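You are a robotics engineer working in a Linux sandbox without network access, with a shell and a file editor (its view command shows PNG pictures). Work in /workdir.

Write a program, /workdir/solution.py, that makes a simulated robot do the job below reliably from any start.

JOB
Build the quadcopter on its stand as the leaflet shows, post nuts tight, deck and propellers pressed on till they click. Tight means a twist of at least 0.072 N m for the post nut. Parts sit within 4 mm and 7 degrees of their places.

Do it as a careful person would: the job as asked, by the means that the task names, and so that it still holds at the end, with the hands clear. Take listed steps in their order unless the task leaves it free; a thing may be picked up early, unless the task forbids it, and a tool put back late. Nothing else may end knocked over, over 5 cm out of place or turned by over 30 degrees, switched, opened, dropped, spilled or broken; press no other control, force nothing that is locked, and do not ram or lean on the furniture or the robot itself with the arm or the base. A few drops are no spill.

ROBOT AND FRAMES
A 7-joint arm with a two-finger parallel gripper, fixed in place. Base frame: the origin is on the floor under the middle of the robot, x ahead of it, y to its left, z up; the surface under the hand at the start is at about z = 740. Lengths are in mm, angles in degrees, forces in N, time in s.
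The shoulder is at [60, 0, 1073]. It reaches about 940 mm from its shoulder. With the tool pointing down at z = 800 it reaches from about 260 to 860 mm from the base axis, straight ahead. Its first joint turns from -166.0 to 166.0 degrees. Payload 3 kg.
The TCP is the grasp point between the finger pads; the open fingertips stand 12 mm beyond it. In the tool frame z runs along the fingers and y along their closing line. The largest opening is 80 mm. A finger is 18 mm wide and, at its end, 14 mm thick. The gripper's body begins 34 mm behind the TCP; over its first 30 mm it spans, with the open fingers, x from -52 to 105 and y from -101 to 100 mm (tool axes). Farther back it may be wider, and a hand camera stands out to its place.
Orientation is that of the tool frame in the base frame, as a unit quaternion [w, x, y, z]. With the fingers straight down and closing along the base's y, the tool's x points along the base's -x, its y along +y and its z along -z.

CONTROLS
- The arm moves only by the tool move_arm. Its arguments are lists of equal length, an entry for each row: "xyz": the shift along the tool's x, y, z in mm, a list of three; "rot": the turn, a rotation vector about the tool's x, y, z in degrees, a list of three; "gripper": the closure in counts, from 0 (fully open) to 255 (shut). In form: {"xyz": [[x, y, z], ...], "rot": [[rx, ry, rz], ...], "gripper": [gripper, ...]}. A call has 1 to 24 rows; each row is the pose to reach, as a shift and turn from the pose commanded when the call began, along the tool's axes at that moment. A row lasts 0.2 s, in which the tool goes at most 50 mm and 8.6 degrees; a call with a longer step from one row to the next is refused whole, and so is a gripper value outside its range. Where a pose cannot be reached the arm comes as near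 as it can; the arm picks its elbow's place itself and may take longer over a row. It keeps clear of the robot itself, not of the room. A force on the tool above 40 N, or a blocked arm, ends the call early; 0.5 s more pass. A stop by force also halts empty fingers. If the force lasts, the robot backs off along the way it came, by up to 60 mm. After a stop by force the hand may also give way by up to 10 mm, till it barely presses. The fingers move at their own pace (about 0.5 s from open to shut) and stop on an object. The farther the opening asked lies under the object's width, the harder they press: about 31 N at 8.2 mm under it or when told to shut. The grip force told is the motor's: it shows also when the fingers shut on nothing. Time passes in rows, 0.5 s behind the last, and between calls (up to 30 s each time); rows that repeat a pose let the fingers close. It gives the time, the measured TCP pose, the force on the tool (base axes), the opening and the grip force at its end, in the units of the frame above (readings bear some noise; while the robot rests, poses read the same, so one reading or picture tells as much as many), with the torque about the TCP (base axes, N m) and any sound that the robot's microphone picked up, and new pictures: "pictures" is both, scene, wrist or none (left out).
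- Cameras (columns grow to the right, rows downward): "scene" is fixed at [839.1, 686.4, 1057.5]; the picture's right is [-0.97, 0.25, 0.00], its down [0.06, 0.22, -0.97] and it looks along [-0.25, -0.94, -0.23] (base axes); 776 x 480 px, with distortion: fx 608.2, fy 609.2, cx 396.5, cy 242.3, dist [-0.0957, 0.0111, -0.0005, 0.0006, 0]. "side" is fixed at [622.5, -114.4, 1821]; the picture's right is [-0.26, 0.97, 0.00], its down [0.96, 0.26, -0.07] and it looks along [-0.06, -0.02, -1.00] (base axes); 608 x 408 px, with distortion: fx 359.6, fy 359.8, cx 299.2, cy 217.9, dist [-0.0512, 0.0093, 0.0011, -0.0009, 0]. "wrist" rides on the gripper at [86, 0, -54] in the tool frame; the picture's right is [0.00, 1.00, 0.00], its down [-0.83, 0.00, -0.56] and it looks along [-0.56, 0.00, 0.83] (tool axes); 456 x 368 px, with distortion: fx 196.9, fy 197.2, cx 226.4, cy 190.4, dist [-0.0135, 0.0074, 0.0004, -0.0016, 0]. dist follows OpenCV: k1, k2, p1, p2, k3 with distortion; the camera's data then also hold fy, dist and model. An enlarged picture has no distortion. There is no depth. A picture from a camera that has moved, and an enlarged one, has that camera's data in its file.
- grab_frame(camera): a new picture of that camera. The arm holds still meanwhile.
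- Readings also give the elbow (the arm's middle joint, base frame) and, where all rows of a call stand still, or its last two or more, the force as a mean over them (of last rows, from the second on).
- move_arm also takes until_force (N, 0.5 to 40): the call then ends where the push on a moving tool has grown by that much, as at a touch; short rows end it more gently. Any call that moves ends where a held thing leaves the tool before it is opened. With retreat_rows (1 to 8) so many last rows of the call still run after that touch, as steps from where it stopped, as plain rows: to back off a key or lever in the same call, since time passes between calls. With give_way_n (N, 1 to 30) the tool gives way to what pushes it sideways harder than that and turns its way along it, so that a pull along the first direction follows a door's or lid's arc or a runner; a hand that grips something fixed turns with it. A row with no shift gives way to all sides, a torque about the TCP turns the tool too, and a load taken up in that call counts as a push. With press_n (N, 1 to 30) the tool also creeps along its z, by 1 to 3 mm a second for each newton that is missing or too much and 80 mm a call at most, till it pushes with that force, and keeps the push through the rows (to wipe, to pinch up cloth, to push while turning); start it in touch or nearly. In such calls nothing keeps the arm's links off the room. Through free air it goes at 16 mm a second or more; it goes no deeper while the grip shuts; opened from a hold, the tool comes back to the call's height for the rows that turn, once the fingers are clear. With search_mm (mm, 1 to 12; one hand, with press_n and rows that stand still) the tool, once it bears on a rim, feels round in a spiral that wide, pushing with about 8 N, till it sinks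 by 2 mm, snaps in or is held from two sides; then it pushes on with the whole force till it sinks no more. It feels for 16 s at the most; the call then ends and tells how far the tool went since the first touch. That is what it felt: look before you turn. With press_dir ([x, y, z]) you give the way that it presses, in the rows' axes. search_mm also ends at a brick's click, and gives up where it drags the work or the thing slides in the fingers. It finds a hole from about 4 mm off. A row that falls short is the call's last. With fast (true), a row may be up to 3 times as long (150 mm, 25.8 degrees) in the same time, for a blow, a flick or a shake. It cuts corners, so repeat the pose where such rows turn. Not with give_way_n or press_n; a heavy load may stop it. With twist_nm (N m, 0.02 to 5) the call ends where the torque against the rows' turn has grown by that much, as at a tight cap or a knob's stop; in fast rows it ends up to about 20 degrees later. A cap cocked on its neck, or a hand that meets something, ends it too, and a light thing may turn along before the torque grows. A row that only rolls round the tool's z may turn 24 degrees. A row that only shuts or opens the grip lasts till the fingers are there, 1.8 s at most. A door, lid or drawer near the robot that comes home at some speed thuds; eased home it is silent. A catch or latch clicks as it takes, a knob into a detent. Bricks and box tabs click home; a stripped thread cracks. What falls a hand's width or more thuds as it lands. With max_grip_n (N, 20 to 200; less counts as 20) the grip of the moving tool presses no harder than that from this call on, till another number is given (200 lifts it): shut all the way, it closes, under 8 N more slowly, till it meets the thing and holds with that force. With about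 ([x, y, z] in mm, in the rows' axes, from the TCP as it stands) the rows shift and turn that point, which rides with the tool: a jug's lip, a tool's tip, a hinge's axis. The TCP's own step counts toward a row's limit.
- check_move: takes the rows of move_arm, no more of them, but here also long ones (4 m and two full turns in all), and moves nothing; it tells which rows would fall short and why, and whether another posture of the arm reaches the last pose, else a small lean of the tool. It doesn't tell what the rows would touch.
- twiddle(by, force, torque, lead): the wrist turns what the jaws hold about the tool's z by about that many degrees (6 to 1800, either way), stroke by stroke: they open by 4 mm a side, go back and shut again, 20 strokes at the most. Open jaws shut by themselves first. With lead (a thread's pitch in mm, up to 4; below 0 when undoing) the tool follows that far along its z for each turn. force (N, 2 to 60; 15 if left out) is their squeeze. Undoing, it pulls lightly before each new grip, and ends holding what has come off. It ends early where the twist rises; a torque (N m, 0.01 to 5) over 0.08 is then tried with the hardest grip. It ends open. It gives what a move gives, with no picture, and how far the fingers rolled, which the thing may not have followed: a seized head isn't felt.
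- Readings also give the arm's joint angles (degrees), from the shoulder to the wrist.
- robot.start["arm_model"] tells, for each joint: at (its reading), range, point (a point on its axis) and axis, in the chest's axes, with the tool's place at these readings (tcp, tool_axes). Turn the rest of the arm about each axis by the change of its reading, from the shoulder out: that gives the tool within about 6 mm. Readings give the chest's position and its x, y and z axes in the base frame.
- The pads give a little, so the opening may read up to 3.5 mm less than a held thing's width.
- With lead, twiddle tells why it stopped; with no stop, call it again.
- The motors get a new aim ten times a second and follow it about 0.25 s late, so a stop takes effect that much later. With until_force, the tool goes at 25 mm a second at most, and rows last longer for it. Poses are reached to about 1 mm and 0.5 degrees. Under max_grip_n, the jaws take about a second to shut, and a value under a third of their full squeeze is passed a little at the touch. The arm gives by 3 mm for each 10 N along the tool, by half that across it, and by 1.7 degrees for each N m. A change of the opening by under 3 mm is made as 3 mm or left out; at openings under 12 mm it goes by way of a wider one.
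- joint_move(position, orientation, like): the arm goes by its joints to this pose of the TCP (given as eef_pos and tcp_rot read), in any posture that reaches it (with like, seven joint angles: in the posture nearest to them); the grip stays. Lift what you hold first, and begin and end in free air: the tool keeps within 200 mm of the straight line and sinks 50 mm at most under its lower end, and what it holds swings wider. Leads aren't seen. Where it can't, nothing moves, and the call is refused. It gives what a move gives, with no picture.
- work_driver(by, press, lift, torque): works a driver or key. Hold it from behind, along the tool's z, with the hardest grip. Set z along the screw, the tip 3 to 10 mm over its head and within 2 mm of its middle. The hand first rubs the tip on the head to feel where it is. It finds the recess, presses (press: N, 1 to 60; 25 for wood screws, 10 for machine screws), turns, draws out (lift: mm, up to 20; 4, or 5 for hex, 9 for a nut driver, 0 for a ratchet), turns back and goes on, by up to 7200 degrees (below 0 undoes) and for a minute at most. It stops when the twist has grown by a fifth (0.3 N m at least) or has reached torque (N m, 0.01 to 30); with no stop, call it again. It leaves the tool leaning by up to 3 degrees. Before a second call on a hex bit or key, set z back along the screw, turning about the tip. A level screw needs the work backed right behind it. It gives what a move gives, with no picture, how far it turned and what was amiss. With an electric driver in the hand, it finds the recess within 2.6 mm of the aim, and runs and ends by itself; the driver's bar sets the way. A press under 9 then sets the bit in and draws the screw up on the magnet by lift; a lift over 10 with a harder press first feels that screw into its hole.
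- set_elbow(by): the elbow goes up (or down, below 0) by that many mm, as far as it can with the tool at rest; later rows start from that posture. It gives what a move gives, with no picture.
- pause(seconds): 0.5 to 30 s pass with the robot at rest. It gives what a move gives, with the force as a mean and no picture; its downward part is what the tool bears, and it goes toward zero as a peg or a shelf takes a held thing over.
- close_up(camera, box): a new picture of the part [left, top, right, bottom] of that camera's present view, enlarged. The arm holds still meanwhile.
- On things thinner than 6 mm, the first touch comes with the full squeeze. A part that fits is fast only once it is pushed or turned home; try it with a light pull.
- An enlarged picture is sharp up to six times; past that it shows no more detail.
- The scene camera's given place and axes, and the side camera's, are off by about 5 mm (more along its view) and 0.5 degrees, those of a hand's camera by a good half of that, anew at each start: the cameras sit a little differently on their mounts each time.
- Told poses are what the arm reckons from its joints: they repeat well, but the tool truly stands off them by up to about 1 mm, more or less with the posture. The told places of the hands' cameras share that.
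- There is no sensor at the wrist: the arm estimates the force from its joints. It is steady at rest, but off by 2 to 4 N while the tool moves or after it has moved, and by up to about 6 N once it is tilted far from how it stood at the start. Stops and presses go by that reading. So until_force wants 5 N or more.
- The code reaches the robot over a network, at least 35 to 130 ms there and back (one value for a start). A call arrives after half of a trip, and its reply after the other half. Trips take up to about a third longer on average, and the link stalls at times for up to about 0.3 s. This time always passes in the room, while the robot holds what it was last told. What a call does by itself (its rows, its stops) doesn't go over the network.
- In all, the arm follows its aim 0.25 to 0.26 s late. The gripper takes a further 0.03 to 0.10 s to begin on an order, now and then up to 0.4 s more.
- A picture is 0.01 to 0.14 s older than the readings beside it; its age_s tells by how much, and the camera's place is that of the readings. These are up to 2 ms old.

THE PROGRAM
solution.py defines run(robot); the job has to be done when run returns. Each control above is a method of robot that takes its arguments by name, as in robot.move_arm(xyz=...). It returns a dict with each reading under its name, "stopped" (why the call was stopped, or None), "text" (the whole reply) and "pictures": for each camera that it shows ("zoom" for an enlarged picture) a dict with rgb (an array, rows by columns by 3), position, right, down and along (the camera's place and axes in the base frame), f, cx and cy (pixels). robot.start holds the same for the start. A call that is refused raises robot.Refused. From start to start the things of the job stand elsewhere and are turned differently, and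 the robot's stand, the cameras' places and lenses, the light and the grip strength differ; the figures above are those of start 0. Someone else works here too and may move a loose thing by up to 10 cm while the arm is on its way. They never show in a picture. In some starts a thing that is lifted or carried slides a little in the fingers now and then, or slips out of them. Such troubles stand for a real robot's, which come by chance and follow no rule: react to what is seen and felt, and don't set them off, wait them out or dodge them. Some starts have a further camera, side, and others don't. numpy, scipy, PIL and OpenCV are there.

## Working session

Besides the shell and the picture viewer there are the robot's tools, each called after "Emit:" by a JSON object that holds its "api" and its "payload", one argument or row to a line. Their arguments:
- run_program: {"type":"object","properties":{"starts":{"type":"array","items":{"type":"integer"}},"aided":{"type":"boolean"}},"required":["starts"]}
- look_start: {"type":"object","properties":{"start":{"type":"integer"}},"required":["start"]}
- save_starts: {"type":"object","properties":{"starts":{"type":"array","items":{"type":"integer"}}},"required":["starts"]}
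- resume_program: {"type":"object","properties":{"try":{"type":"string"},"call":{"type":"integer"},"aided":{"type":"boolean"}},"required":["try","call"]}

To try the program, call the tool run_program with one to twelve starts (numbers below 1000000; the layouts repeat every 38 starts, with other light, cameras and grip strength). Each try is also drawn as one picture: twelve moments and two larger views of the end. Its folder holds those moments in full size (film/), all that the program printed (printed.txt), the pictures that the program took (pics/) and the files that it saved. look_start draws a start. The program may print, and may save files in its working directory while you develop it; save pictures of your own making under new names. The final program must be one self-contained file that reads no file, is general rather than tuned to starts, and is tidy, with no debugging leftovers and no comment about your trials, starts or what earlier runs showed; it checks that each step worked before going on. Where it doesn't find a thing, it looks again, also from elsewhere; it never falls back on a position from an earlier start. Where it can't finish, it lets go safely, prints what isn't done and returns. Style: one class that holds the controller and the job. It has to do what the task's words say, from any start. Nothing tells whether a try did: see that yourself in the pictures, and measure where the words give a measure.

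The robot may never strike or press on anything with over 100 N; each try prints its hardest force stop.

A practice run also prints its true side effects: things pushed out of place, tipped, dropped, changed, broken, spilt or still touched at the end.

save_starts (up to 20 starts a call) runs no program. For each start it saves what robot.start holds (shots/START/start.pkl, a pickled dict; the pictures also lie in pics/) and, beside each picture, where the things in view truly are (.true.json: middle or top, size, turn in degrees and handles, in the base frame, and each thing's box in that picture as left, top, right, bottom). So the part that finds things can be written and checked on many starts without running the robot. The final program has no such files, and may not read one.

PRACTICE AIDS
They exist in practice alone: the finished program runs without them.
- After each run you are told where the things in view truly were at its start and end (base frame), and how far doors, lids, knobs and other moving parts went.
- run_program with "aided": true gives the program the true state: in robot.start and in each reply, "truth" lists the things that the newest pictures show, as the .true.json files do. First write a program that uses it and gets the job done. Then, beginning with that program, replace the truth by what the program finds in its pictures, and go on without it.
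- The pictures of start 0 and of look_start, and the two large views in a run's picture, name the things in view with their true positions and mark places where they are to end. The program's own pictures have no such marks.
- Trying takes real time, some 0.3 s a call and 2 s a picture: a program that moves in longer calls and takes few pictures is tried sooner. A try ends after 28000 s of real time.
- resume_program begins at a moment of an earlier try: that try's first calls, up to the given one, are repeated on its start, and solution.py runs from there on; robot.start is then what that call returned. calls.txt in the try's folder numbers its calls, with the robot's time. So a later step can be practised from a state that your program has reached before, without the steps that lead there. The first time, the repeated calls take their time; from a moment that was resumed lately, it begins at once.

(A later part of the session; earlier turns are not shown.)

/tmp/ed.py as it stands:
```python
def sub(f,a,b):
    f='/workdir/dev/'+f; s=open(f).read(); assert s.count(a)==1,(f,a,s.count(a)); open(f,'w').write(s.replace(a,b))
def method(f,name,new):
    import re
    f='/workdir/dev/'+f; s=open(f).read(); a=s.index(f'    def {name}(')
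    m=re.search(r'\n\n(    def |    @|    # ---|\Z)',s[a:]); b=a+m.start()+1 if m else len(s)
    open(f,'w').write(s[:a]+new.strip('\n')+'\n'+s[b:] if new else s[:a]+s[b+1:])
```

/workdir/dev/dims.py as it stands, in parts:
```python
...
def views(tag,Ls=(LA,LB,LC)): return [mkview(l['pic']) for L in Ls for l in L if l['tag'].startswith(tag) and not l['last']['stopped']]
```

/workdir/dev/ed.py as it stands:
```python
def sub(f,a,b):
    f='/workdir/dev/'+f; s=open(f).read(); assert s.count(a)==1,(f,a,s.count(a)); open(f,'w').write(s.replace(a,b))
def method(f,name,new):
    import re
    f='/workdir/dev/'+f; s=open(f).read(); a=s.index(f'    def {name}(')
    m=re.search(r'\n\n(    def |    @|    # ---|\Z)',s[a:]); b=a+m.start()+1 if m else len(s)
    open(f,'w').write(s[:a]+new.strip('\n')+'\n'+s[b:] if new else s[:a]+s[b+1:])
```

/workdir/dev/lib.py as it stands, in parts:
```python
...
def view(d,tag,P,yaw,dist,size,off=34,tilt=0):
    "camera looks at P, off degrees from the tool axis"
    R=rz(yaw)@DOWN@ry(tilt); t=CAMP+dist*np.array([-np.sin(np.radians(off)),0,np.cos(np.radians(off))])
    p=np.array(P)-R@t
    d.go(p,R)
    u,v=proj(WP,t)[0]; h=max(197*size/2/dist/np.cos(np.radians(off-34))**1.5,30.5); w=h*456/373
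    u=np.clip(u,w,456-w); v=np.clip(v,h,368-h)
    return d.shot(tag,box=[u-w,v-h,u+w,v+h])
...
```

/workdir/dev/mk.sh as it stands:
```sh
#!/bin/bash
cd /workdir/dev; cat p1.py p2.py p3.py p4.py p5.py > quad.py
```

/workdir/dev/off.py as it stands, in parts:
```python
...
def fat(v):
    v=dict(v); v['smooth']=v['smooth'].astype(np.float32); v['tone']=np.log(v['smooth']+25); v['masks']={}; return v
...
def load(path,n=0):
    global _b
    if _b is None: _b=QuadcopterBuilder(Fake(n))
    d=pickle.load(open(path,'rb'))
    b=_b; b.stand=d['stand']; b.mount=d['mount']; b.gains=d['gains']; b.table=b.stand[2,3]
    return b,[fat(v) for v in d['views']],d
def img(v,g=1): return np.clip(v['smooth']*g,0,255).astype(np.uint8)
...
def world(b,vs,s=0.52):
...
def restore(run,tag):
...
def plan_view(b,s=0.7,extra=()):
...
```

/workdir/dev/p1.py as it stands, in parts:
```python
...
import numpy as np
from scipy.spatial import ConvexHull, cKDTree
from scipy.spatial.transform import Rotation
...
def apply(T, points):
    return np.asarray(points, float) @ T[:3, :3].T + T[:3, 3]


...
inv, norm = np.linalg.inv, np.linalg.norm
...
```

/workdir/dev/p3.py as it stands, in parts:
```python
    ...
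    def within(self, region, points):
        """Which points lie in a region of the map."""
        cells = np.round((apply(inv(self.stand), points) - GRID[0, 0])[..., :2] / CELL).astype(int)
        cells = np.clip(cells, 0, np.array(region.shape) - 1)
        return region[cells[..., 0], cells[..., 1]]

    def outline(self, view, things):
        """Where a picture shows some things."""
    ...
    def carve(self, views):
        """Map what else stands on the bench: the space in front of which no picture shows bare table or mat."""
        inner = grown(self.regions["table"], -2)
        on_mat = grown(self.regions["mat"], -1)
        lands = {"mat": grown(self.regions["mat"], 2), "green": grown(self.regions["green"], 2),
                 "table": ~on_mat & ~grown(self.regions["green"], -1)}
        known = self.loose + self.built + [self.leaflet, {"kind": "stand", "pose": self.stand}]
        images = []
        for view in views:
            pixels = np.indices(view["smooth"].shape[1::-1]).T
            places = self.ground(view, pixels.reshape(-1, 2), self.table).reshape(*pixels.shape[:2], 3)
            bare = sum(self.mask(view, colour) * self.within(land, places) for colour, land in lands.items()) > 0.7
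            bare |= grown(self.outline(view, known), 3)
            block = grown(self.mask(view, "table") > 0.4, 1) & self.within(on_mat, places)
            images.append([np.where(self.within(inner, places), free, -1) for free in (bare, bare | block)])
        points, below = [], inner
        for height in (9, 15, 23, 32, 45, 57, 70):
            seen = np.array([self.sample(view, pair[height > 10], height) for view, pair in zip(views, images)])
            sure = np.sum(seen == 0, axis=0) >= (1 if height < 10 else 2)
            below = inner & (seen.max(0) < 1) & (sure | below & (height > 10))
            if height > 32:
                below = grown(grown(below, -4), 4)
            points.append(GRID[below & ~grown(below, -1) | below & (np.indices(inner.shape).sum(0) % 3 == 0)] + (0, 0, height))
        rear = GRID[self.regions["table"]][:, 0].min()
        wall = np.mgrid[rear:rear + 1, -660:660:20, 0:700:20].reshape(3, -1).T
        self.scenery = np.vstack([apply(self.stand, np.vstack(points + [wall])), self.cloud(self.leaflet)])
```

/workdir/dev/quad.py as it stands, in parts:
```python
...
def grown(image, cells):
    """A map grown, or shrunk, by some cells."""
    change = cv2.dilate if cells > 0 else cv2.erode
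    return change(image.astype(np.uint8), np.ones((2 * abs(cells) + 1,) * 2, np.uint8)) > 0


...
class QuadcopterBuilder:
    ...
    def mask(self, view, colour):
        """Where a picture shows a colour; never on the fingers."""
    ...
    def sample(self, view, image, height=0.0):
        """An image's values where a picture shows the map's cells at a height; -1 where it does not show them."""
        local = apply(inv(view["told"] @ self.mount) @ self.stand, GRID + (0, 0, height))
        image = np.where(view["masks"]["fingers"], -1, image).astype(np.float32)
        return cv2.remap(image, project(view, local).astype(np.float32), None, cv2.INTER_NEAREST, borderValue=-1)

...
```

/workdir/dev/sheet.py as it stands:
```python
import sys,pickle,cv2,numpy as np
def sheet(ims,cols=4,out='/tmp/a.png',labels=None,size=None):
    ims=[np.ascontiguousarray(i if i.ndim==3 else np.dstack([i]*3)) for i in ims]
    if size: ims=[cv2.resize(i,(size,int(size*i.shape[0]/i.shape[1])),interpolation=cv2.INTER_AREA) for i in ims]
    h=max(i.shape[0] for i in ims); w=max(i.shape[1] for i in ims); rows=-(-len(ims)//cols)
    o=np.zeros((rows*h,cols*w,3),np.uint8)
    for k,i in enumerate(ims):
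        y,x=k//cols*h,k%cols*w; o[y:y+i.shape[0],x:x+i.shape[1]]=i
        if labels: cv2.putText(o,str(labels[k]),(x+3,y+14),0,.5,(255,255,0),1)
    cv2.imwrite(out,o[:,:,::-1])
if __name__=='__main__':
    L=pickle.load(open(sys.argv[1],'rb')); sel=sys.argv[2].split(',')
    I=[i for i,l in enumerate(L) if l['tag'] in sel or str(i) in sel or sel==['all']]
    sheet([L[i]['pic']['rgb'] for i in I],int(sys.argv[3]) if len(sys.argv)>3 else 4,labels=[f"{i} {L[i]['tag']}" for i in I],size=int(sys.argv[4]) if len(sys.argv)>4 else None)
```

Emit:
{"api": "run_program", "payload": {
  "starts": [0,1,2,3,4,5,6,7,8,9,10,11]
}}

```text
start 0: the program ran to its end; ended at 58 s after 52 calls; force stops 0; side effects: none; picture: runs/014_start0/film.png
truly, at the start (base frame, mm): frame plate middle [934.0, -111.0, 749.0], turned -45.0 degrees; red motor arm middle [806.0, 75.0, 755.0], turned 43.0 degrees; red motor arm middle [604.0, 51.0, 755.0], turned 28.0 degrees; black motor arm middle [755.0, 119.0, 755.0], turned -137.0 degrees; black motor arm middle [727.0, -58.0, 755.0], turned 130.0 degrees; power board middle [478.0, -332.0, 752.0], turned -138.0 degrees; autopilot board middle [404.0, -392.0, 753.0], turned -56.0 degrees; flight camera middle [685.0, -231.0, 751.0], turned -16.0 degrees; small battery middle [436.0, -249.0, 753.0], turned -135.0 degrees; post nut middle [241.0, -345.0, 747.0], turned 19.0 degrees; post nut middle [442.0, -194.0, 747.0], turned 142.0 degrees; post nut middle [428.0, -51.0, 747.0], turned -59.0 degrees; post nut middle [603.0, -266.0, 749.0], turned -73.0 degrees; battery deck middle [352.0, -478.0, 748.0], turned -143.0 degrees; orange propeller middle [245.0, -289.0, 747.0], turned 44.0 degrees; white propeller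 middle [205.0, -267.0, 747.0], turned -125.0 degrees
truly, at the end (base frame, mm): frame plate middle [934.0, -111.0, 749.0], turned -45.0 degrees; red motor arm middle [806.0, 75.0, 755.0], turned 43.0 degrees; red motor arm middle [604.0, 51.0, 755.0], turned 28.0 degrees; black motor arm middle [755.0, 119.0, 755.0], turned -137.0 degrees; black motor arm middle [727.0, -58.0, 755.0], turned 130.0 degrees; power board middle [478.0, -332.0, 752.0], turned -138.0 degrees; autopilot board middle [404.0, -392.0, 753.0], turned -56.0 degrees; flight camera middle [685.0, -231.0, 751.0], turned -16.0 degrees; small battery middle [436.0, -249.0, 753.0], turned -135.0 degrees; post nut middle [241.0, -345.0, 747.0], turned 19.0 degrees; post nut middle [442.0, -194.0, 747.0], turned 142.0 degrees; post nut middle [428.0, -51.0, 747.0], turned -59.0 degrees; post nut middle [603.0, -266.0, 749.0], turned -73.0 degrees; battery deck middle [352.0, -478.0, 748.0], turned -143.0 degrees; orange propeller middle [245.0, -289.0, 747.0], turned 44.0 degrees; white propeller middle [205.0, -267.0, 747.0], turned -125.0 degrees
18 740.41

start 1: the program ran to its end; ended at 58 s after 53 calls; force stops 0; side effects: none; picture: runs/014_start1/film.png
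truly, at the start (base frame, mm): frame plate middle [582.0, 570.0, 755.0], turned 66.0 degrees; red motor arm middle [367.0, 367.0, 755.0], turned 32.0 degrees; red motor arm middle [298.0, 533.0, 755.0], turned 93.0 degrees; black motor arm middle [402.0, 493.0, 755.0], turned 75.0 degrees; black motor arm middle [496.0, 430.0, 755.0], turned 118.0 degrees; power board middle [513.0, 50.0, 752.0], turned -90.0 degrees; autopilot board middle [510.0, -44.0, 753.0], turned 1.0 degrees; flight camera middle [625.0, 412.0, 751.0], turned -52.0 degrees; small battery middle [702.0, -12.0, 753.0], turned -6.0 degrees; post nut middle [311.0, -198.0, 747.0], turned -61.0 degrees; post nut middle [344.0, -35.0, 747.0], turned 22.0 degrees; post nut middle [299.0, 289.0, 747.0], turned -163.0 degrees; post nut middle [303.0, 201.0, 747.0], turned 64.0 degrees; battery deck middle [586.0, -139.0, 748.0], turned -96.0 degrees; orange propeller middle [333.0, 77.0, 747.0], turned -178.0 degrees; white propeller middle [289.0, -21.0, 747.0], turned -75.0 degrees
truly, at the end (base frame, mm): frame plate middle [582.0, 570.0, 755.0], turned 66.0 degrees; red motor arm middle [367.0, 367.0, 755.0], turned 32.0 degrees; red motor arm middle [298.0, 533.0, 755.0], turned 93.0 degrees; black motor arm middle [402.0, 493.0, 755.0], turned 75.0 degrees; black motor arm middle [496.0, 430.0, 755.0], turned 118.0 degrees; power board middle [513.0, 50.0, 752.0], turned -90.0 degrees; autopilot board middle [510.0, -44.0, 753.0], turned 1.0 degrees; flight camera middle [625.0, 412.0, 751.0], turned -52.0 degrees; small battery middle [702.0, -12.0, 753.0], turned -6.0 degrees; post nut middle [311.0, -198.0, 747.0], turned -61.0 degrees; post nut middle [344.0, -35.0, 747.0], turned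 22.0 degrees; post nut middle [299.0, 289.0, 747.0], turned -163.0 degrees; post nut middle [303.0, 201.0, 747.0], turned 64.0 degrees; battery deck middle [586.0, -139.0, 748.0], turned -96.0 degrees; orange propeller middle [333.0, 77.0, 747.0], turned -178.0 degrees; white propeller middle [289.0, -21.0, 747.0], turned -75.0 degrees
18 740.07

start 2: the program ran to its end; ended at 58 s after 50 calls; force stops 0; side effects: none; picture: runs/014_start2/film.png
truly, at the start (base frame, mm): frame plate middle [586.0, 405.0, 759.0], turned 26.0 degrees; red motor arm middle [391.0, 467.0, 755.0], turned -100.0 degrees; red motor arm middle [307.0, 467.0, 755.0], turned 91.0 degrees; black motor arm middle [530.0, 299.0, 755.0], turned 4.0 degrees; black motor arm middle [345.0, 233.0, 755.0], turned 67.0 degrees; power board middle [513.0, -50.0, 752.0], turned -90.0 degrees; autopilot board middle [513.0, -135.0, 753.0], turned 0.0 degrees; flight camera middle [639.0, 136.0, 751.0], turned -54.0 degrees; small battery middle [590.0, -71.0, 753.0], turned -40.0 degrees; post nut middle [449.0, -76.0, 747.0], turned -11.0 degrees; post nut middle [449.0, 21.0, 747.0], turned -91.0 degrees; post nut middle [370.0, -55.0, 747.0], turned 59.0 degrees; post nut middle [729.0, -146.0, 747.0], turned -25.0 degrees; battery deck middle [606.0, -202.0, 748.0], turned -111.0 degrees; orange propeller middle [315.0, 22.0, 747.0], turned -80.0 degrees; white propeller middle [288.0, -130.0, 747.0], turned -86.0 degrees
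truly, at the end (base frame, mm): frame plate middle [586.0, 405.0, 759.0], turned 26.0 degrees; red motor arm middle [391.0, 467.0, 755.0], turned -100.0 degrees; red motor arm middle [307.0, 467.0, 755.0], turned 91.0 degrees; black motor arm middle [530.0, 299.0, 755.0], turned 4.0 degrees; black motor arm middle [345.0, 233.0, 755.0], turned 67.0 degrees; power board middle [513.0, -50.0, 752.0], turned -90.0 degrees; autopilot board middle [513.0, -135.0, 753.0], turned 0.0 degrees; flight camera middle [639.0, 136.0, 751.0], turned -54.0 degrees; small battery middle [590.0, -71.0, 753.0], turned -40.0 degrees; post nut middle [449.0, -76.0, 747.0], turned -11.0 degrees; post nut middle [449.0, 21.0, 747.0], turned -91.0 degrees; post nut middle [370.0, -55.0, 747.0], turned 59.0 degrees; post nut middle [729.0, -146.0, 747.0], turned -25.0 degrees; battery deck middle [606.0, -202.0, 748.0], turned -111.0 degrees; orange propeller middle [315.0, 22.0, 747.0], turned -80.0 degrees; white propeller middle [288.0, -130.0, 747.0], turned -86.0 degrees
18 740.17

start 3: the program ran to its end; ended at 59 s after 50 calls; force stops 0; side effects: none; picture: runs/014_start3/film.png
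truly, at the start (base frame, mm): frame plate middle [754.0, 546.0, 758.0], turned 27.0 degrees; red motor arm middle [581.0, 504.0, 755.0], turned 117.0 degrees; red motor arm middle [496.0, 503.0, 755.0], turned 107.0 degrees; black motor arm middle [669.0, 647.0, 755.0], turned -176.0 degrees; black motor arm middle [739.0, 383.0, 755.0], turned -70.0 degrees; power board middle [654.0, 94.0, 752.0], turned -86.0 degrees; autopilot board middle [663.0, 15.0, 753.0], turned 0.0 degrees; flight camera middle [662.0, 161.0, 751.0], turned -88.0 degrees; small battery middle [743.0, 139.0, 753.0], turned 27.0 degrees; post nut middle [556.0, 415.0, 747.0], turned 23.0 degrees; post nut middle [600.0, 174.0, 747.0], turned -16.0 degrees; post nut middle [728.0, -4.0, 747.0], turned -39.0 degrees; post nut middle [747.0, 237.0, 747.0], turned 15.0 degrees; battery deck middle [676.0, -94.0, 748.0], turned -95.0 degrees; orange propeller middle [447.0, 200.0, 747.0], turned 162.0 degrees; white propeller middle [481.0, 48.0, 747.0], turned 91.0 degrees
truly, at the end (base frame, mm): frame plate middle [754.0, 546.0, 758.0], turned 27.0 degrees; red motor arm middle [581.0, 504.0, 755.0], turned 117.0 degrees; red motor arm middle [496.0, 503.0, 755.0], turned 107.0 degrees; black motor arm middle [669.0, 647.0, 755.0], turned -176.0 degrees; black motor arm middle [739.0, 383.0, 755.0], turned -70.0 degrees; power board middle [654.0, 94.0, 752.0], turned -86.0 degrees; autopilot board middle [663.0, 15.0, 753.0], turned 0.0 degrees; flight camera middle [662.0, 161.0, 751.0], turned -88.0 degrees; small battery middle [743.0, 139.0, 753.0], turned 27.0 degrees; post nut middle [556.0, 415.0, 747.0], turned 23.0 degrees; post nut middle [600.0, 174.0, 747.0], turned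 -16.0 degrees; post nut middle [728.0, -4.0, 747.0], turned -39.0 degrees; post nut middle [747.0, 237.0, 747.0], turned 15.0 degrees; battery deck middle [676.0, -94.0, 748.0], turned -95.0 degrees; orange propeller middle [447.0, 200.0, 747.0], turned 162.0 degrees; white propeller middle [481.0, 48.0, 747.0], turned 91.0 degrees
18 740.26

start 4: the program ran to its end; ended at 60 s after 50 calls; force stops 0; side effects: none; picture: runs/014_start4/film.png
truly, at the start (base frame, mm): frame plate middle [439.0, 569.0, 749.0], turned 129.0 degrees; red motor arm middle [315.0, 480.0, 755.0], turned -133.0 degrees; red motor arm middle [186.0, 487.0, 755.0], turned -36.0 degrees; black motor arm middle [279.0, 542.0, 755.0], turned -114.0 degrees; black motor arm middle [423.0, 715.0, 755.0], turned -83.0 degrees; power board middle [646.0, 292.0, 752.0], turned -45.0 degrees; autopilot board middle [703.0, 221.0, 753.0], turned 42.0 degrees; flight camera middle [726.0, 289.0, 751.0], turned -8.0 degrees; small battery middle [787.0, 267.0, 753.0], turned -81.0 degrees; post nut middle [307.0, 350.0, 747.0], turned -103.0 degrees; post nut middle [687.0, -23.0, 747.0], turned -145.0 degrees; post nut middle [633.0, -7.0, 747.0], turned 16.0 degrees; post nut middle [606.0, 331.0, 747.0], turned -159.0 degrees; battery deck middle [546.0, 247.0, 748.0], turned -162.0 degrees; orange propeller middle [643.0, 72.0, 747.0], turned -35.0 degrees; white propeller middle [558.0, 83.0, 747.0], turned -44.0 degrees
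truly, at the end (base frame, mm): frame plate middle [439.0, 569.0, 749.0], turned 129.0 degrees; red motor arm middle [315.0, 480.0, 755.0], turned -133.0 degrees; red motor arm middle [186.0, 487.0, 755.0], turned -36.0 degrees; black motor arm middle [279.0, 542.0, 755.0], turned -114.0 degrees; black motor arm middle [423.0, 715.0, 755.0], turned -83.0 degrees; power board middle [646.0, 292.0, 752.0], turned -45.0 degrees; autopilot board middle [703.0, 221.0, 753.0], turned 42.0 degrees; flight camera middle [726.0, 289.0, 751.0], turned -8.0 degrees; small battery middle [787.0, 267.0, 753.0], turned -81.0 degrees; post nut middle [307.0, 350.0, 747.0], turned -103.0 degrees; post nut middle [687.0, -23.0, 747.0], turned -145.0 degrees; post nut middle [633.0, -7.0, 747.0], turned 16.0 degrees; post nut middle [606.0, 331.0, 747.0], turned -159.0 degrees; battery deck middle [546.0, 247.0, 748.0], turned -162.0 degrees; orange propeller middle [643.0, 72.0, 747.0], turned -35.0 degrees; white propeller middle [558.0, 83.0, 747.0], turned -44.0 degrees
18 739.7

start 5: the program ran to its end; ended at 58 s after 51 calls; force stops 0; side effects: none; picture: runs/014_start5/film.png
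truly, at the start (base frame, mm): frame plate middle [625.0, 563.0, 755.0], turned -21.0 degrees; red motor arm middle [423.0, 391.0, 755.0], turned 2.0 degrees; red motor arm middle [308.0, 344.0, 755.0], turned 100.0 degrees; black motor arm middle [348.0, 483.0, 755.0], turned 4.0 degrees; black motor arm middle [531.0, 399.0, 755.0], turned 102.0 degrees; power board middle [518.0, 45.0, 752.0], turned -98.0 degrees; autopilot board middle [519.0, -30.0, 753.0], turned -2.0 degrees; flight camera middle [611.0, -44.0, 751.0], turned -53.0 degrees; small battery middle [681.0, -86.0, 753.0], turned 34.0 degrees; post nut middle [299.0, 196.0, 747.0], turned -161.0 degrees; post nut middle [320.0, -200.0, 747.0], turned 134.0 degrees; post nut middle [448.0, -163.0, 747.0], turned 125.0 degrees; post nut middle [652.0, -148.0, 747.0], turned 106.0 degrees; battery deck middle [528.0, -138.0, 748.0], turned -91.0 degrees; orange propeller middle [387.0, 81.0, 747.0], turned 1.0 degrees; white propeller middle [322.0, -46.0, 747.0], turned -69.0 degrees
truly, at the end (base frame, mm): frame plate middle [625.0, 563.0, 755.0], turned -21.0 degrees; red motor arm middle [423.0, 391.0, 755.0], turned 2.0 degrees; red motor arm middle [308.0, 344.0, 755.0], turned 100.0 degrees; black motor arm middle [348.0, 483.0, 755.0], turned 4.0 degrees; black motor arm middle [531.0, 399.0, 755.0], turned 102.0 degrees; power board middle [518.0, 45.0, 752.0], turned -98.0 degrees; autopilot board middle [519.0, -30.0, 753.0], turned -2.0 degrees; flight camera middle [611.0, -44.0, 751.0], turned -53.0 degrees; small battery middle [681.0, -86.0, 753.0], turned 34.0 degrees; post nut middle [299.0, 196.0, 747.0], turned -161.0 degrees; post nut middle [320.0, -200.0, 747.0],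 turned 134.0 degrees; post nut middle [448.0, -163.0, 747.0], turned 125.0 degrees; post nut middle [652.0, -148.0, 747.0], turned 106.0 degrees; battery deck middle [528.0, -138.0, 748.0], turned -91.0 degrees; orange propeller middle [387.0, 81.0, 747.0], turned 1.0 degrees; white propeller middle [322.0, -46.0, 747.0], turned -69.0 degrees
18 739.64

start 6: the program ran to its end; ended at 68 s after 53 calls; force stops 0; side effects: none; picture: runs/014_start6/film.png
truly, at the start (base frame, mm): frame plate middle [600.0, 653.0, 756.0], turned -21.0 degrees; red motor arm middle [499.0, 536.0, 755.0], turned 78.0 degrees; red motor arm middle [347.0, 548.0, 755.0], turned 89.0 degrees; black motor arm middle [412.0, 641.0, 755.0], turned -76.0 degrees; black motor arm middle [665.0, 475.0, 755.0], turned -9.0 degrees; power board middle [568.0, 152.0, 752.0], turned -89.0 degrees; autopilot board middle [563.0, 65.0, 753.0], turned 0.0 degrees; flight camera middle [633.0, 177.0, 751.0], turned 151.0 degrees; small battery middle [670.0, 51.0, 753.0], turned -104.0 degrees; post nut middle [392.0, 443.0, 747.0], turned -16.0 degrees; post nut middle [665.0, 284.0, 747.0], turned -20.0 degrees; post nut middle [422.0, 144.0, 747.0], turned -157.0 degrees; post nut middle [686.0, 332.0, 747.0], turned -12.0 degrees; battery deck middle [668.0, -29.0, 748.0], turned -70.0 degrees; orange propeller middle [340.0, 63.0, 747.0], turned -91.0 degrees; white propeller middle [477.0, 226.0, 750.0], turned -8.0 degrees
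truly, at the end (base frame, mm): frame plate middle [600.0, 653.0, 756.0], turned -21.0 degrees; red motor arm middle [499.0, 536.0, 755.0], turned 78.0 degrees; red motor arm middle [347.0, 548.0, 755.0], turned 89.0 degrees; black motor arm middle [412.0, 641.0, 755.0], turned -76.0 degrees; black motor arm middle [665.0, 475.0, 755.0], turned -9.0 degrees; power board middle [568.0, 152.0, 752.0], turned -89.0 degrees; autopilot board middle [563.0, 65.0, 753.0], turned 0.0 degrees; flight camera middle [633.0, 177.0, 751.0], turned 151.0 degrees; small battery middle [670.0, 51.0, 753.0], turned -104.0 degrees; post nut middle [392.0, 443.0, 747.0], turned -16.0 degrees; post nut middle [665.0, 284.0, 747.0], turned -20.0 degrees; post nut middle [422.0, 144.0, 747.0], turned -157.0 degrees; post nut middle [686.0, 332.0, 747.0], turned -12.0 degrees; battery deck middle [668.0, -29.0, 748.0], turned -70.0 degrees; orange propeller middle [340.0, 63.0, 747.0], turned -91.0 degrees; white propeller middle [477.0, 226.0, 750.0], turned -8.0 degrees
18 740.3

start 7: the program ran to its end; ended at 66 s after 53 calls; force stops 0; side effects: none; picture: runs/014_start7/film.png
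truly, at the start (base frame, mm): frame plate middle [356.0, 478.0, 749.0], turned 111.0 degrees; red motor arm middle [568.0, 679.0, 755.0], turned -177.0 degrees; red motor arm middle [297.0, 627.0, 755.0], turned 94.0 degrees; black motor arm middle [380.0, 636.0, 755.0], turned -109.0 degrees; black motor arm middle [605.0, 542.0, 755.0], turned 72.0 degrees; power board middle [508.0, 157.0, 752.0], turned -92.0 degrees; autopilot board middle [513.0, 65.0, 753.0], turned 0.0 degrees; flight camera middle [619.0, 334.0, 751.0], turned -110.0 degrees; small battery middle [718.0, -22.0, 753.0], turned 69.0 degrees; post nut middle [323.0, 259.0, 747.0], turned -145.0 degrees; post nut middle [620.0, 52.0, 747.0], turned 171.0 degrees; post nut middle [601.0, 234.0, 747.0], turned -43.0 degrees; post nut middle [568.0, 323.0, 747.0], turned -73.0 degrees; battery deck middle [502.0, -27.0, 748.0], turned -174.0 degrees; orange propeller middle [570.0, 13.0, 747.0], turned -91.0 degrees; white propeller middle [358.0, -15.0, 747.0], turned 46.0 degrees
truly, at the end (base frame, mm): frame plate middle [356.0, 478.0, 749.0], turned 111.0 degrees; red motor arm middle [568.0, 679.0, 755.0], turned -177.0 degrees; red motor arm middle [297.0, 627.0, 755.0], turned 94.0 degrees; black motor arm middle [380.0, 636.0, 755.0], turned -109.0 degrees; black motor arm middle [605.0, 542.0, 755.0], turned 72.0 degrees; power board middle [508.0, 157.0, 752.0], turned -92.0 degrees; autopilot board middle [513.0, 65.0, 753.0], turned 0.0 degrees; flight camera middle [619.0, 334.0, 751.0], turned -110.0 degrees; small battery middle [718.0, -22.0, 753.0], turned 69.0 degrees; post nut middle [323.0, 259.0, 747.0], turned -145.0 degrees; post nut middle [620.0, 52.0, 747.0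], turned 171.0 degrees; post nut middle [601.0, 234.0, 747.0], turned -43.0 degrees; post nut middle [568.0, 323.0, 747.0], turned -73.0 degrees; battery deck middle [502.0, -27.0, 748.0], turned -174.0 degrees; orange propeller middle [570.0, 13.0, 747.0], turned -91.0 degrees; white propeller middle [358.0, -15.0, 747.0], turned 46.0 degrees
18 739.56

start 8: the program ran to its end; ended at 62 s after 52 calls; force stops 0; side effects: none; picture: runs/014_start8/film.png
truly, at the start (base frame, mm): frame plate middle [795.0, -10.0, 758.0], turned 126.0 degrees; red motor arm middle [734.0, 131.0, 755.0], turned -34.0 degrees; red motor arm middle [543.0, -16.0, 755.0], turned -53.0 degrees; black motor arm middle [607.0, 62.0, 755.0], turned 22.0 degrees; black motor arm middle [678.0, -7.0, 755.0], turned 55.0 degrees; power board middle [403.0, -325.0, 752.0], turned -129.0 degrees; autopilot board middle [340.0, -396.0, 753.0], turned -48.0 degrees; flight camera middle [572.0, -248.0, 751.0], turned 25.0 degrees; small battery middle [499.0, -567.0, 753.0], turned -108.0 degrees; post nut middle [498.0, -349.0, 747.0], turned 14.0 degrees; post nut middle [325.0, -186.0, 747.0], turned -9.0 degrees; post nut middle [643.0, -270.0, 747.0], turned 90.0 degrees; post nut middle [404.0, -87.0, 747.0], turned -154.0 degrees; battery deck middle [298.0, -490.0, 748.0], turned 21.0 degrees; orange propeller middle [229.0, -338.0, 747.0], turned 173.0 degrees; white propeller middle [388.0, -39.0, 747.0], turned -145.0 degrees
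truly, at the end (base frame, mm): frame plate middle [795.0, -10.0, 758.0], turned 126.0 degrees; red motor arm middle [734.0, 131.0, 755.0], turned -34.0 degrees; red motor arm middle [543.0, -16.0, 755.0], turned -53.0 degrees; black motor arm middle [607.0, 62.0, 755.0], turned 22.0 degrees; black motor arm middle [678.0, -7.0, 755.0], turned 55.0 degrees; power board middle [403.0, -325.0, 752.0], turned -129.0 degrees; autopilot board middle [340.0, -396.0, 753.0], turned -48.0 degrees; flight camera middle [572.0, -248.0, 751.0], turned 25.0 degrees; small battery middle [499.0, -567.0, 753.0], turned -108.0 degrees; post nut middle [498.0, -349.0, 747.0], turned 14.0 degrees; post nut middle [325.0, -186.0, 747.0], turned -9.0 degrees; post nut middle [643.0, -270.0, 747.0], turned 90.0 degrees; post nut middle [404.0, -87.0, 747.0], turned -154.0 degrees; battery deck middle [298.0, -490.0, 748.0], turned 21.0 degrees; orange propeller middle [229.0, -338.0, 747.0], turned 173.0 degrees; white propeller middle [388.0, -39.0, 747.0], turned -145.0 degrees
18 739.53

start 9: the program ran to its end; ended at 59 s after 51 calls; force stops 0; side effects: none; picture: runs/014_start9/film.png
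truly, at the start (base frame, mm): frame plate middle [272.0, 765.0, 759.0], turned 50.0 degrees; red motor arm middle [133.0, 695.0, 755.0], turned 137.0 degrees; red motor arm middle [31.0, 600.0, 755.0], turned 121.0 degrees; black motor arm middle [137.0, 617.0, 755.0], turned -50.0 degrees; black motor arm middle [181.0, 728.0, 755.0], turned 131.0 degrees; power board middle [504.0, 433.0, 752.0], turned -45.0 degrees; autopilot board middle [564.0, 367.0, 753.0], turned 40.0 degrees; flight camera middle [405.0, 410.0, 751.0], turned -77.0 degrees; small battery middle [683.0, 499.0, 753.0], turned 67.0 degrees; post nut middle [347.0, 375.0, 748.0], turned -46.0 degrees; post nut middle [245.0, 450.0, 747.0], turned -45.0 degrees; post nut middle [588.0, 448.0, 747.0], turned 161.0 degrees; post nut middle [350.0, 268.0, 747.0], turned -8.0 degrees; battery deck middle [629.0, 308.0, 748.0], turned -83.0 degrees; orange propeller middle [203.0, 418.0, 747.0], turned -31.0 degrees; white propeller middle [425.0, 267.0, 747.0], turned 123.0 degrees
truly, at the end (base frame, mm): frame plate middle [272.0, 765.0, 759.0], turned 50.0 degrees; red motor arm middle [133.0, 695.0, 755.0], turned 137.0 degrees; red motor arm middle [31.0, 600.0, 755.0], turned 121.0 degrees; black motor arm middle [137.0, 617.0, 755.0], turned -50.0 degrees; black motor arm middle [181.0, 728.0, 755.0], turned 131.0 degrees; power board middle [504.0, 433.0, 752.0], turned -45.0 degrees; autopilot board middle [564.0, 367.0, 753.0], turned 40.0 degrees; flight camera middle [405.0, 410.0, 751.0], turned -77.0 degrees; small battery middle [683.0, 499.0, 753.0], turned 67.0 degrees; post nut middle [347.0, 375.0, 748.0], turned -46.0 degrees; post nut middle [245.0, 450.0, 747.0],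 turned -45.0 degrees; post nut middle [588.0, 448.0, 747.0], turned 161.0 degrees; post nut middle [350.0, 268.0, 747.0], turned -8.0 degrees; battery deck middle [629.0, 308.0, 748.0], turned -83.0 degrees; orange propeller middle [203.0, 418.0, 747.0], turned -31.0 degrees; white propeller middle [425.0, 267.0, 747.0], turned 123.0 degrees
18 739.97

start 10: the program ran to its end; ended at 79 s after 59 calls; force stops 0; side effects: none; picture: runs/014_start10/film.png
truly, at the start (base frame, mm): frame plate middle [176.0, 768.0, 749.0], turned 34.0 degrees; red motor arm middle [-109.0, 756.0, 755.0], turned 44.0 degrees; red motor arm middle [-27.0, 556.0, 755.0], turned -49.0 degrees; black motor arm middle [-20.0, 696.0, 755.0], turned 112.0 degrees; black motor arm middle [108.0, 673.0, 755.0], turned 44.0 degrees; power board middle [355.0, 432.0, 752.0], turned -39.0 degrees; autopilot board middle [418.0, 372.0, 753.0], turned 29.0 degrees; flight camera middle [316.0, 481.0, 751.0], turned -120.0 degrees; small battery middle [415.0, 563.0, 753.0], turned -130.0 degrees; post nut middle [317.0, 573.0, 747.0], turned 172.0 degrees; post nut middle [281.0, 647.0, 747.0], turned -154.0 degrees; post nut middle [135.0, 629.0, 747.0], turned -109.0 degrees; post nut middle [373.0, 501.0, 747.0], turned 11.0 degrees; battery deck middle [622.0, 504.0, 748.0], turned 141.0 degrees; orange propeller middle [309.0, 352.0, 747.0], turned -23.0 degrees; white propeller middle [302.0, 229.0, 747.0], turned 127.0 degrees
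truly, at the end (base frame, mm): frame plate middle [176.0, 768.0, 749.0], turned 34.0 degrees; red motor arm middle [-109.0, 756.0, 755.0], turned 44.0 degrees; red motor arm middle [-27.0, 556.0, 755.0], turned -49.0 degrees; black motor arm middle [-20.0, 696.0, 755.0], turned 112.0 degrees; black motor arm middle [108.0, 673.0, 755.0], turned 44.0 degrees; power board middle [355.0, 432.0, 752.0], turned -39.0 degrees; autopilot board middle [418.0, 372.0, 753.0], turned 29.0 degrees; flight camera middle [316.0, 481.0, 751.0], turned -120.0 degrees; small battery middle [415.0, 563.0, 753.0], turned -130.0 degrees; post nut middle [317.0, 573.0, 747.0], turned 172.0 degrees; post nut middle [281.0, 647.0, 747.0], turned -154.0 degrees; post nut middle [135.0, 629.0, 747.0], turned -109.0 degrees; post nut middle [373.0, 501.0, 747.0], turned 11.0 degrees; battery deck middle [622.0, 504.0, 748.0], turned 141.0 degrees; orange propeller middle [309.0, 352.0, 747.0], turned -23.0 degrees; white propeller middle [302.0, 229.0, 747.0], turned 127.0 degrees
18 739.68

start 11: the program ran to its end; ended at 59 s after 53 calls; force stops 0; side effects: none; picture: runs/014_start11/film.png
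truly, at the start (base frame, mm): frame plate middle [635.0, 399.0, 749.0], turned 167.0 degrees; red motor arm middle [320.0, 350.0, 755.0], turned 61.0 degrees; red motor arm middle [329.0, 598.0, 755.0], turned 84.0 degrees; black motor arm middle [363.0, 485.0, 755.0], turned -8.0 degrees; black motor arm middle [567.0, 611.0, 755.0], turned -163.0 degrees; power board middle [514.0, 107.0, 752.0], turned -92.0 degrees; autopilot board middle [503.0, 12.0, 753.0], turned -8.0 degrees; flight camera middle [477.0, 428.0, 751.0], turned -158.0 degrees; small battery middle [619.0, 69.0, 753.0], turned 129.0 degrees; post nut middle [349.0, 160.0, 747.0], turned -79.0 degrees; post nut middle [324.0, -157.0, 747.0], turned 151.0 degrees; post nut middle [321.0, 245.0, 747.0], turned -93.0 degrees; post nut middle [484.0, 169.0, 747.0], turned -29.0 degrees; battery deck middle [621.0, -19.0, 748.0], turned -115.0 degrees; orange propeller middle [443.0, -11.0, 747.0], turned -88.0 degrees; white propeller middle [337.0, -25.0, 747.0], turned -101.0 degrees
truly, at the end (base frame, mm): frame plate middle [635.0, 399.0, 749.0], turned 167.0 degrees; red motor arm middle [320.0, 350.0, 755.0], turned 61.0 degrees; red motor arm middle [329.0, 598.0, 755.0], turned 84.0 degrees; black motor arm middle [363.0, 485.0, 755.0], turned -8.0 degrees; black motor arm middle [567.0, 611.0, 755.0], turned -163.0 degrees; power board middle [514.0, 107.0, 752.0], turned -92.0 degrees; autopilot board middle [503.0, 12.0, 753.0], turned -8.0 degrees; flight camera middle [477.0, 428.0, 751.0], turned -158.0 degrees; small battery middle [619.0, 69.0, 753.0], turned 129.0 degrees; post nut middle [349.0, 160.0, 747.0], turned -79.0 degrees; post nut middle [324.0, -157.0, 747.0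], turned 151.0 degrees; post nut middle [321.0, 245.0, 747.0], turned -93.0 degrees; post nut middle [484.0, 169.0, 747.0], turned -29.0 degrees; battery deck middle [621.0, -19.0, 748.0], turned -115.0 degrees; orange propeller middle [443.0, -11.0, 747.0], turned -88.0 degrees; white propeller middle [337.0, -25.0, 747.0], turned -101.0 degrees
18 739.5
```

```bash
cd /workdir; cat >> dev/off.py <<'E'
def views_of(run): return [fat(v) for v in pickle.load(open(f'/workdir/runs/{run}/views.pkl','rb'))]
E
dev/py - <<'E'
from ed import *
sub('p3.py','inner = grown(self.regions["table"], -2)','inner = grown(self.regions["table"], -6)')
sub('p3.py','''            bare |= grown(self.outline(view, known), 3)
''','''            bare = grown(grown(bare, 2), -2) if view["f"] > 1.2 * self.wide["f"] else bare
            bare |= grown(self.outline(view, known), 3)
''')
E
dev/mk.sh; cat > /tmp/c.py <<'E'
from off import *
ims=[]
for n in map(int,sys.argv[1:]):
    r=f'014_start{n}'; b=restore(r,'ready'); vs=views_of(r); b.carve(vs)
    ims.append(world(b,vs[:6],0.62)[60:])
cv2.imwrite('/tmp/a.png',np.vstack([np.hstack(ims[k:k+2]) for k in range(0,len(ims),2)])[:,:,::-1])
E
dev/py /tmp/c.py 0 1 2 3 6 9
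```

```text
(no output)
```

View /tmp/a.png

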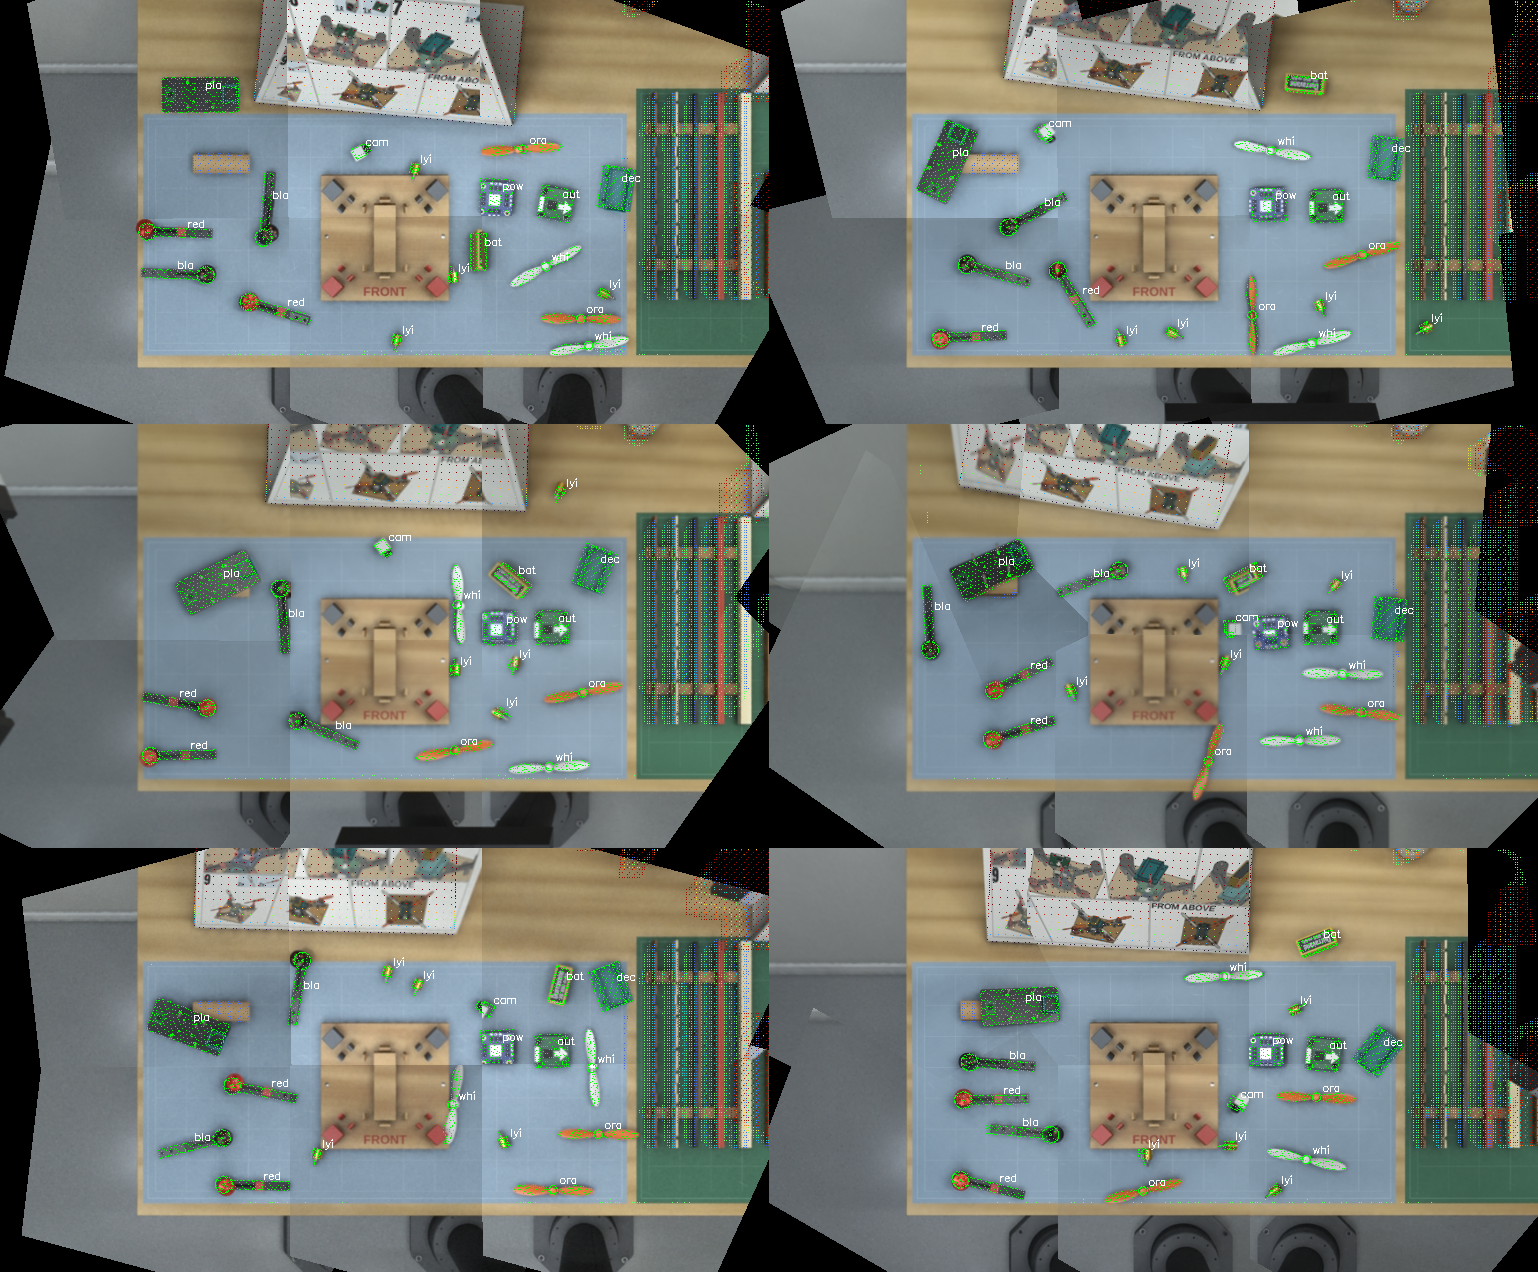

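```bash
cd /workdir; dev/py - <<'E'
from ed import *
sub('p3.py','''            if height > 32:
                below = grown(grown(below, -4), 4)
''','''            below = binary_opening(below, np.ones((9, 9) if height > 32 else (2, 2)))
''')
sub('p1.py','from scipy.spatial import ConvexHull','from scipy.ndimage import binary_opening\nfrom scipy.spatial import ConvexHull')
E
dev/mk.sh; cat > /tmp/c.py <<'E'
from off import *
for n in range(12):
    r=f'014_start{n}'; b=restore(r,'ready'); vs=views_of(r); b.carve(vs)
    m=grown(b.regions['mat'],1); S=b.scenery[b.within(m,b.scenery)]; S=S[S[:,2]<800]
    q=apply(inv(b.stand),S); blk=(np.abs(q[:,0]+120)<30)&(np.abs(q[:,1]+263)<60)
    print(n,len(S),blk.sum(),np.round(q[~blk][::max(1,(~blk).sum()//6)]).tolist())
    d=pickle.load(open(f'/workdir/runs/{r}/state_ready.pkl','rb')); d['scenery']=b.scenery; pickle.dump(d,open(f'/workdir/runs/{r}/state_ready.pkl','wb'))
E
dev/py /tmp/c.py
```

```text
0 159 101 [[-205.0, 180.0, 32.0], [-202.0, 84.0, 15.0], [-192.0, 191.0, 15.0], [-204.0, -58.0, 0.0], [-197.0, 20.0, 0.0], [-189.0, 103.0, -0.0], [-182.0, 181.0, -0.0]]
1 87 86 [[-206.0, 171.0, 0.0]]
2 0 0 []
3 22 16 [[-16.0, 388.0, 9.0], [-16.0, 392.0, 9.0], [-16.0, 396.0, 9.0], [-12.0, 388.0, 9.0], [-12.0, 392.0, 9.0], [-12.0, 396.0, 9.0]]
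4 140 112 [[-200.0, -168.0, 0.0], [-198.0, -141.0, 0.0], [-199.0, -105.0, 0.0], [-201.0, -69.0, 0.0], [-202.0, -33.0, 0.0], [-204.0, 3.0, 0.0], [-205.0, 39.0, 0.0]]
5 3186 82 [[-560.0, -108.0, 9.0], [-268.0, 364.0, 9.0], [-216.0, 468.0, 9.0], [-136.0, 424.0, 9.0], [-204.0, 496.0, 15.0], [-196.0, 524.0, 32.0], [-274.0, 261.0, -0.0]]
6 80 76 [[-112.0, 388.0, 9.0], [-112.0, 392.0, 9.0], [-108.0, 388.0, 9.0], [-108.0, 392.0, 9.0]]
7 107 107 []
8 54 32 [[-56.0, 388.0, 9.0], [-52.0, 392.0, 9.0], [-44.0, 388.0, 9.0], [-40.0, 392.0, 9.0], [-32.0, 388.0, 9.0], [-28.0, 392.0, 9.0], [-20.0, 388.0, 9.0], [-16.0, 392.0, 9.0]]
9 31 31 []
10 93 93 []
11 108 104 [[-204.0, -188.0, 9.0], [-204.0, -184.0, 9.0], [-200.0, -188.0, 9.0], [-200.0, -184.0, 9.0]]
```

```bash
cd /workdir; dev/py - <<'E'
from off import *
ims=[]
for n in (5,):
    r=f'014_start{n}'; b=restore(r,'ready'); vs=views_of(r)
    ims=[world(b,vs[:6],0.62),plan_view(b,0.62)]
    h=min(i.shape[0] for i in ims); top=np.hstack([i[:h] for i in ims])
    seen=np.max([b.sample(v,b.mask(v,'mat')) for v in vs],axis=0)>0.5
    t=np.max([b.sample(v,b.mask(v,'table')) for v in vs],axis=0)>0.5
    m=cv2.resize(np.dstack([t*255,t*0,seen*255]).astype(np.uint8),None,fx=2,fy=2,interpolation=0)
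    bot=np.zeros((m.shape[0],top.shape[1],3),np.uint8); bot[:,:m.shape[1]]=m
    for k,j in enumerate((8,9)): im=img(vs[j],b.gains); bot[:im.shape[0],m.shape[1]+k*430:m.shape[1]+k*430+430]=im[:,:430]
cv2.imwrite('/tmp/a.png',np.vstack([top,bot])[:,:,::-1])
E
```

```text
(no output)
```

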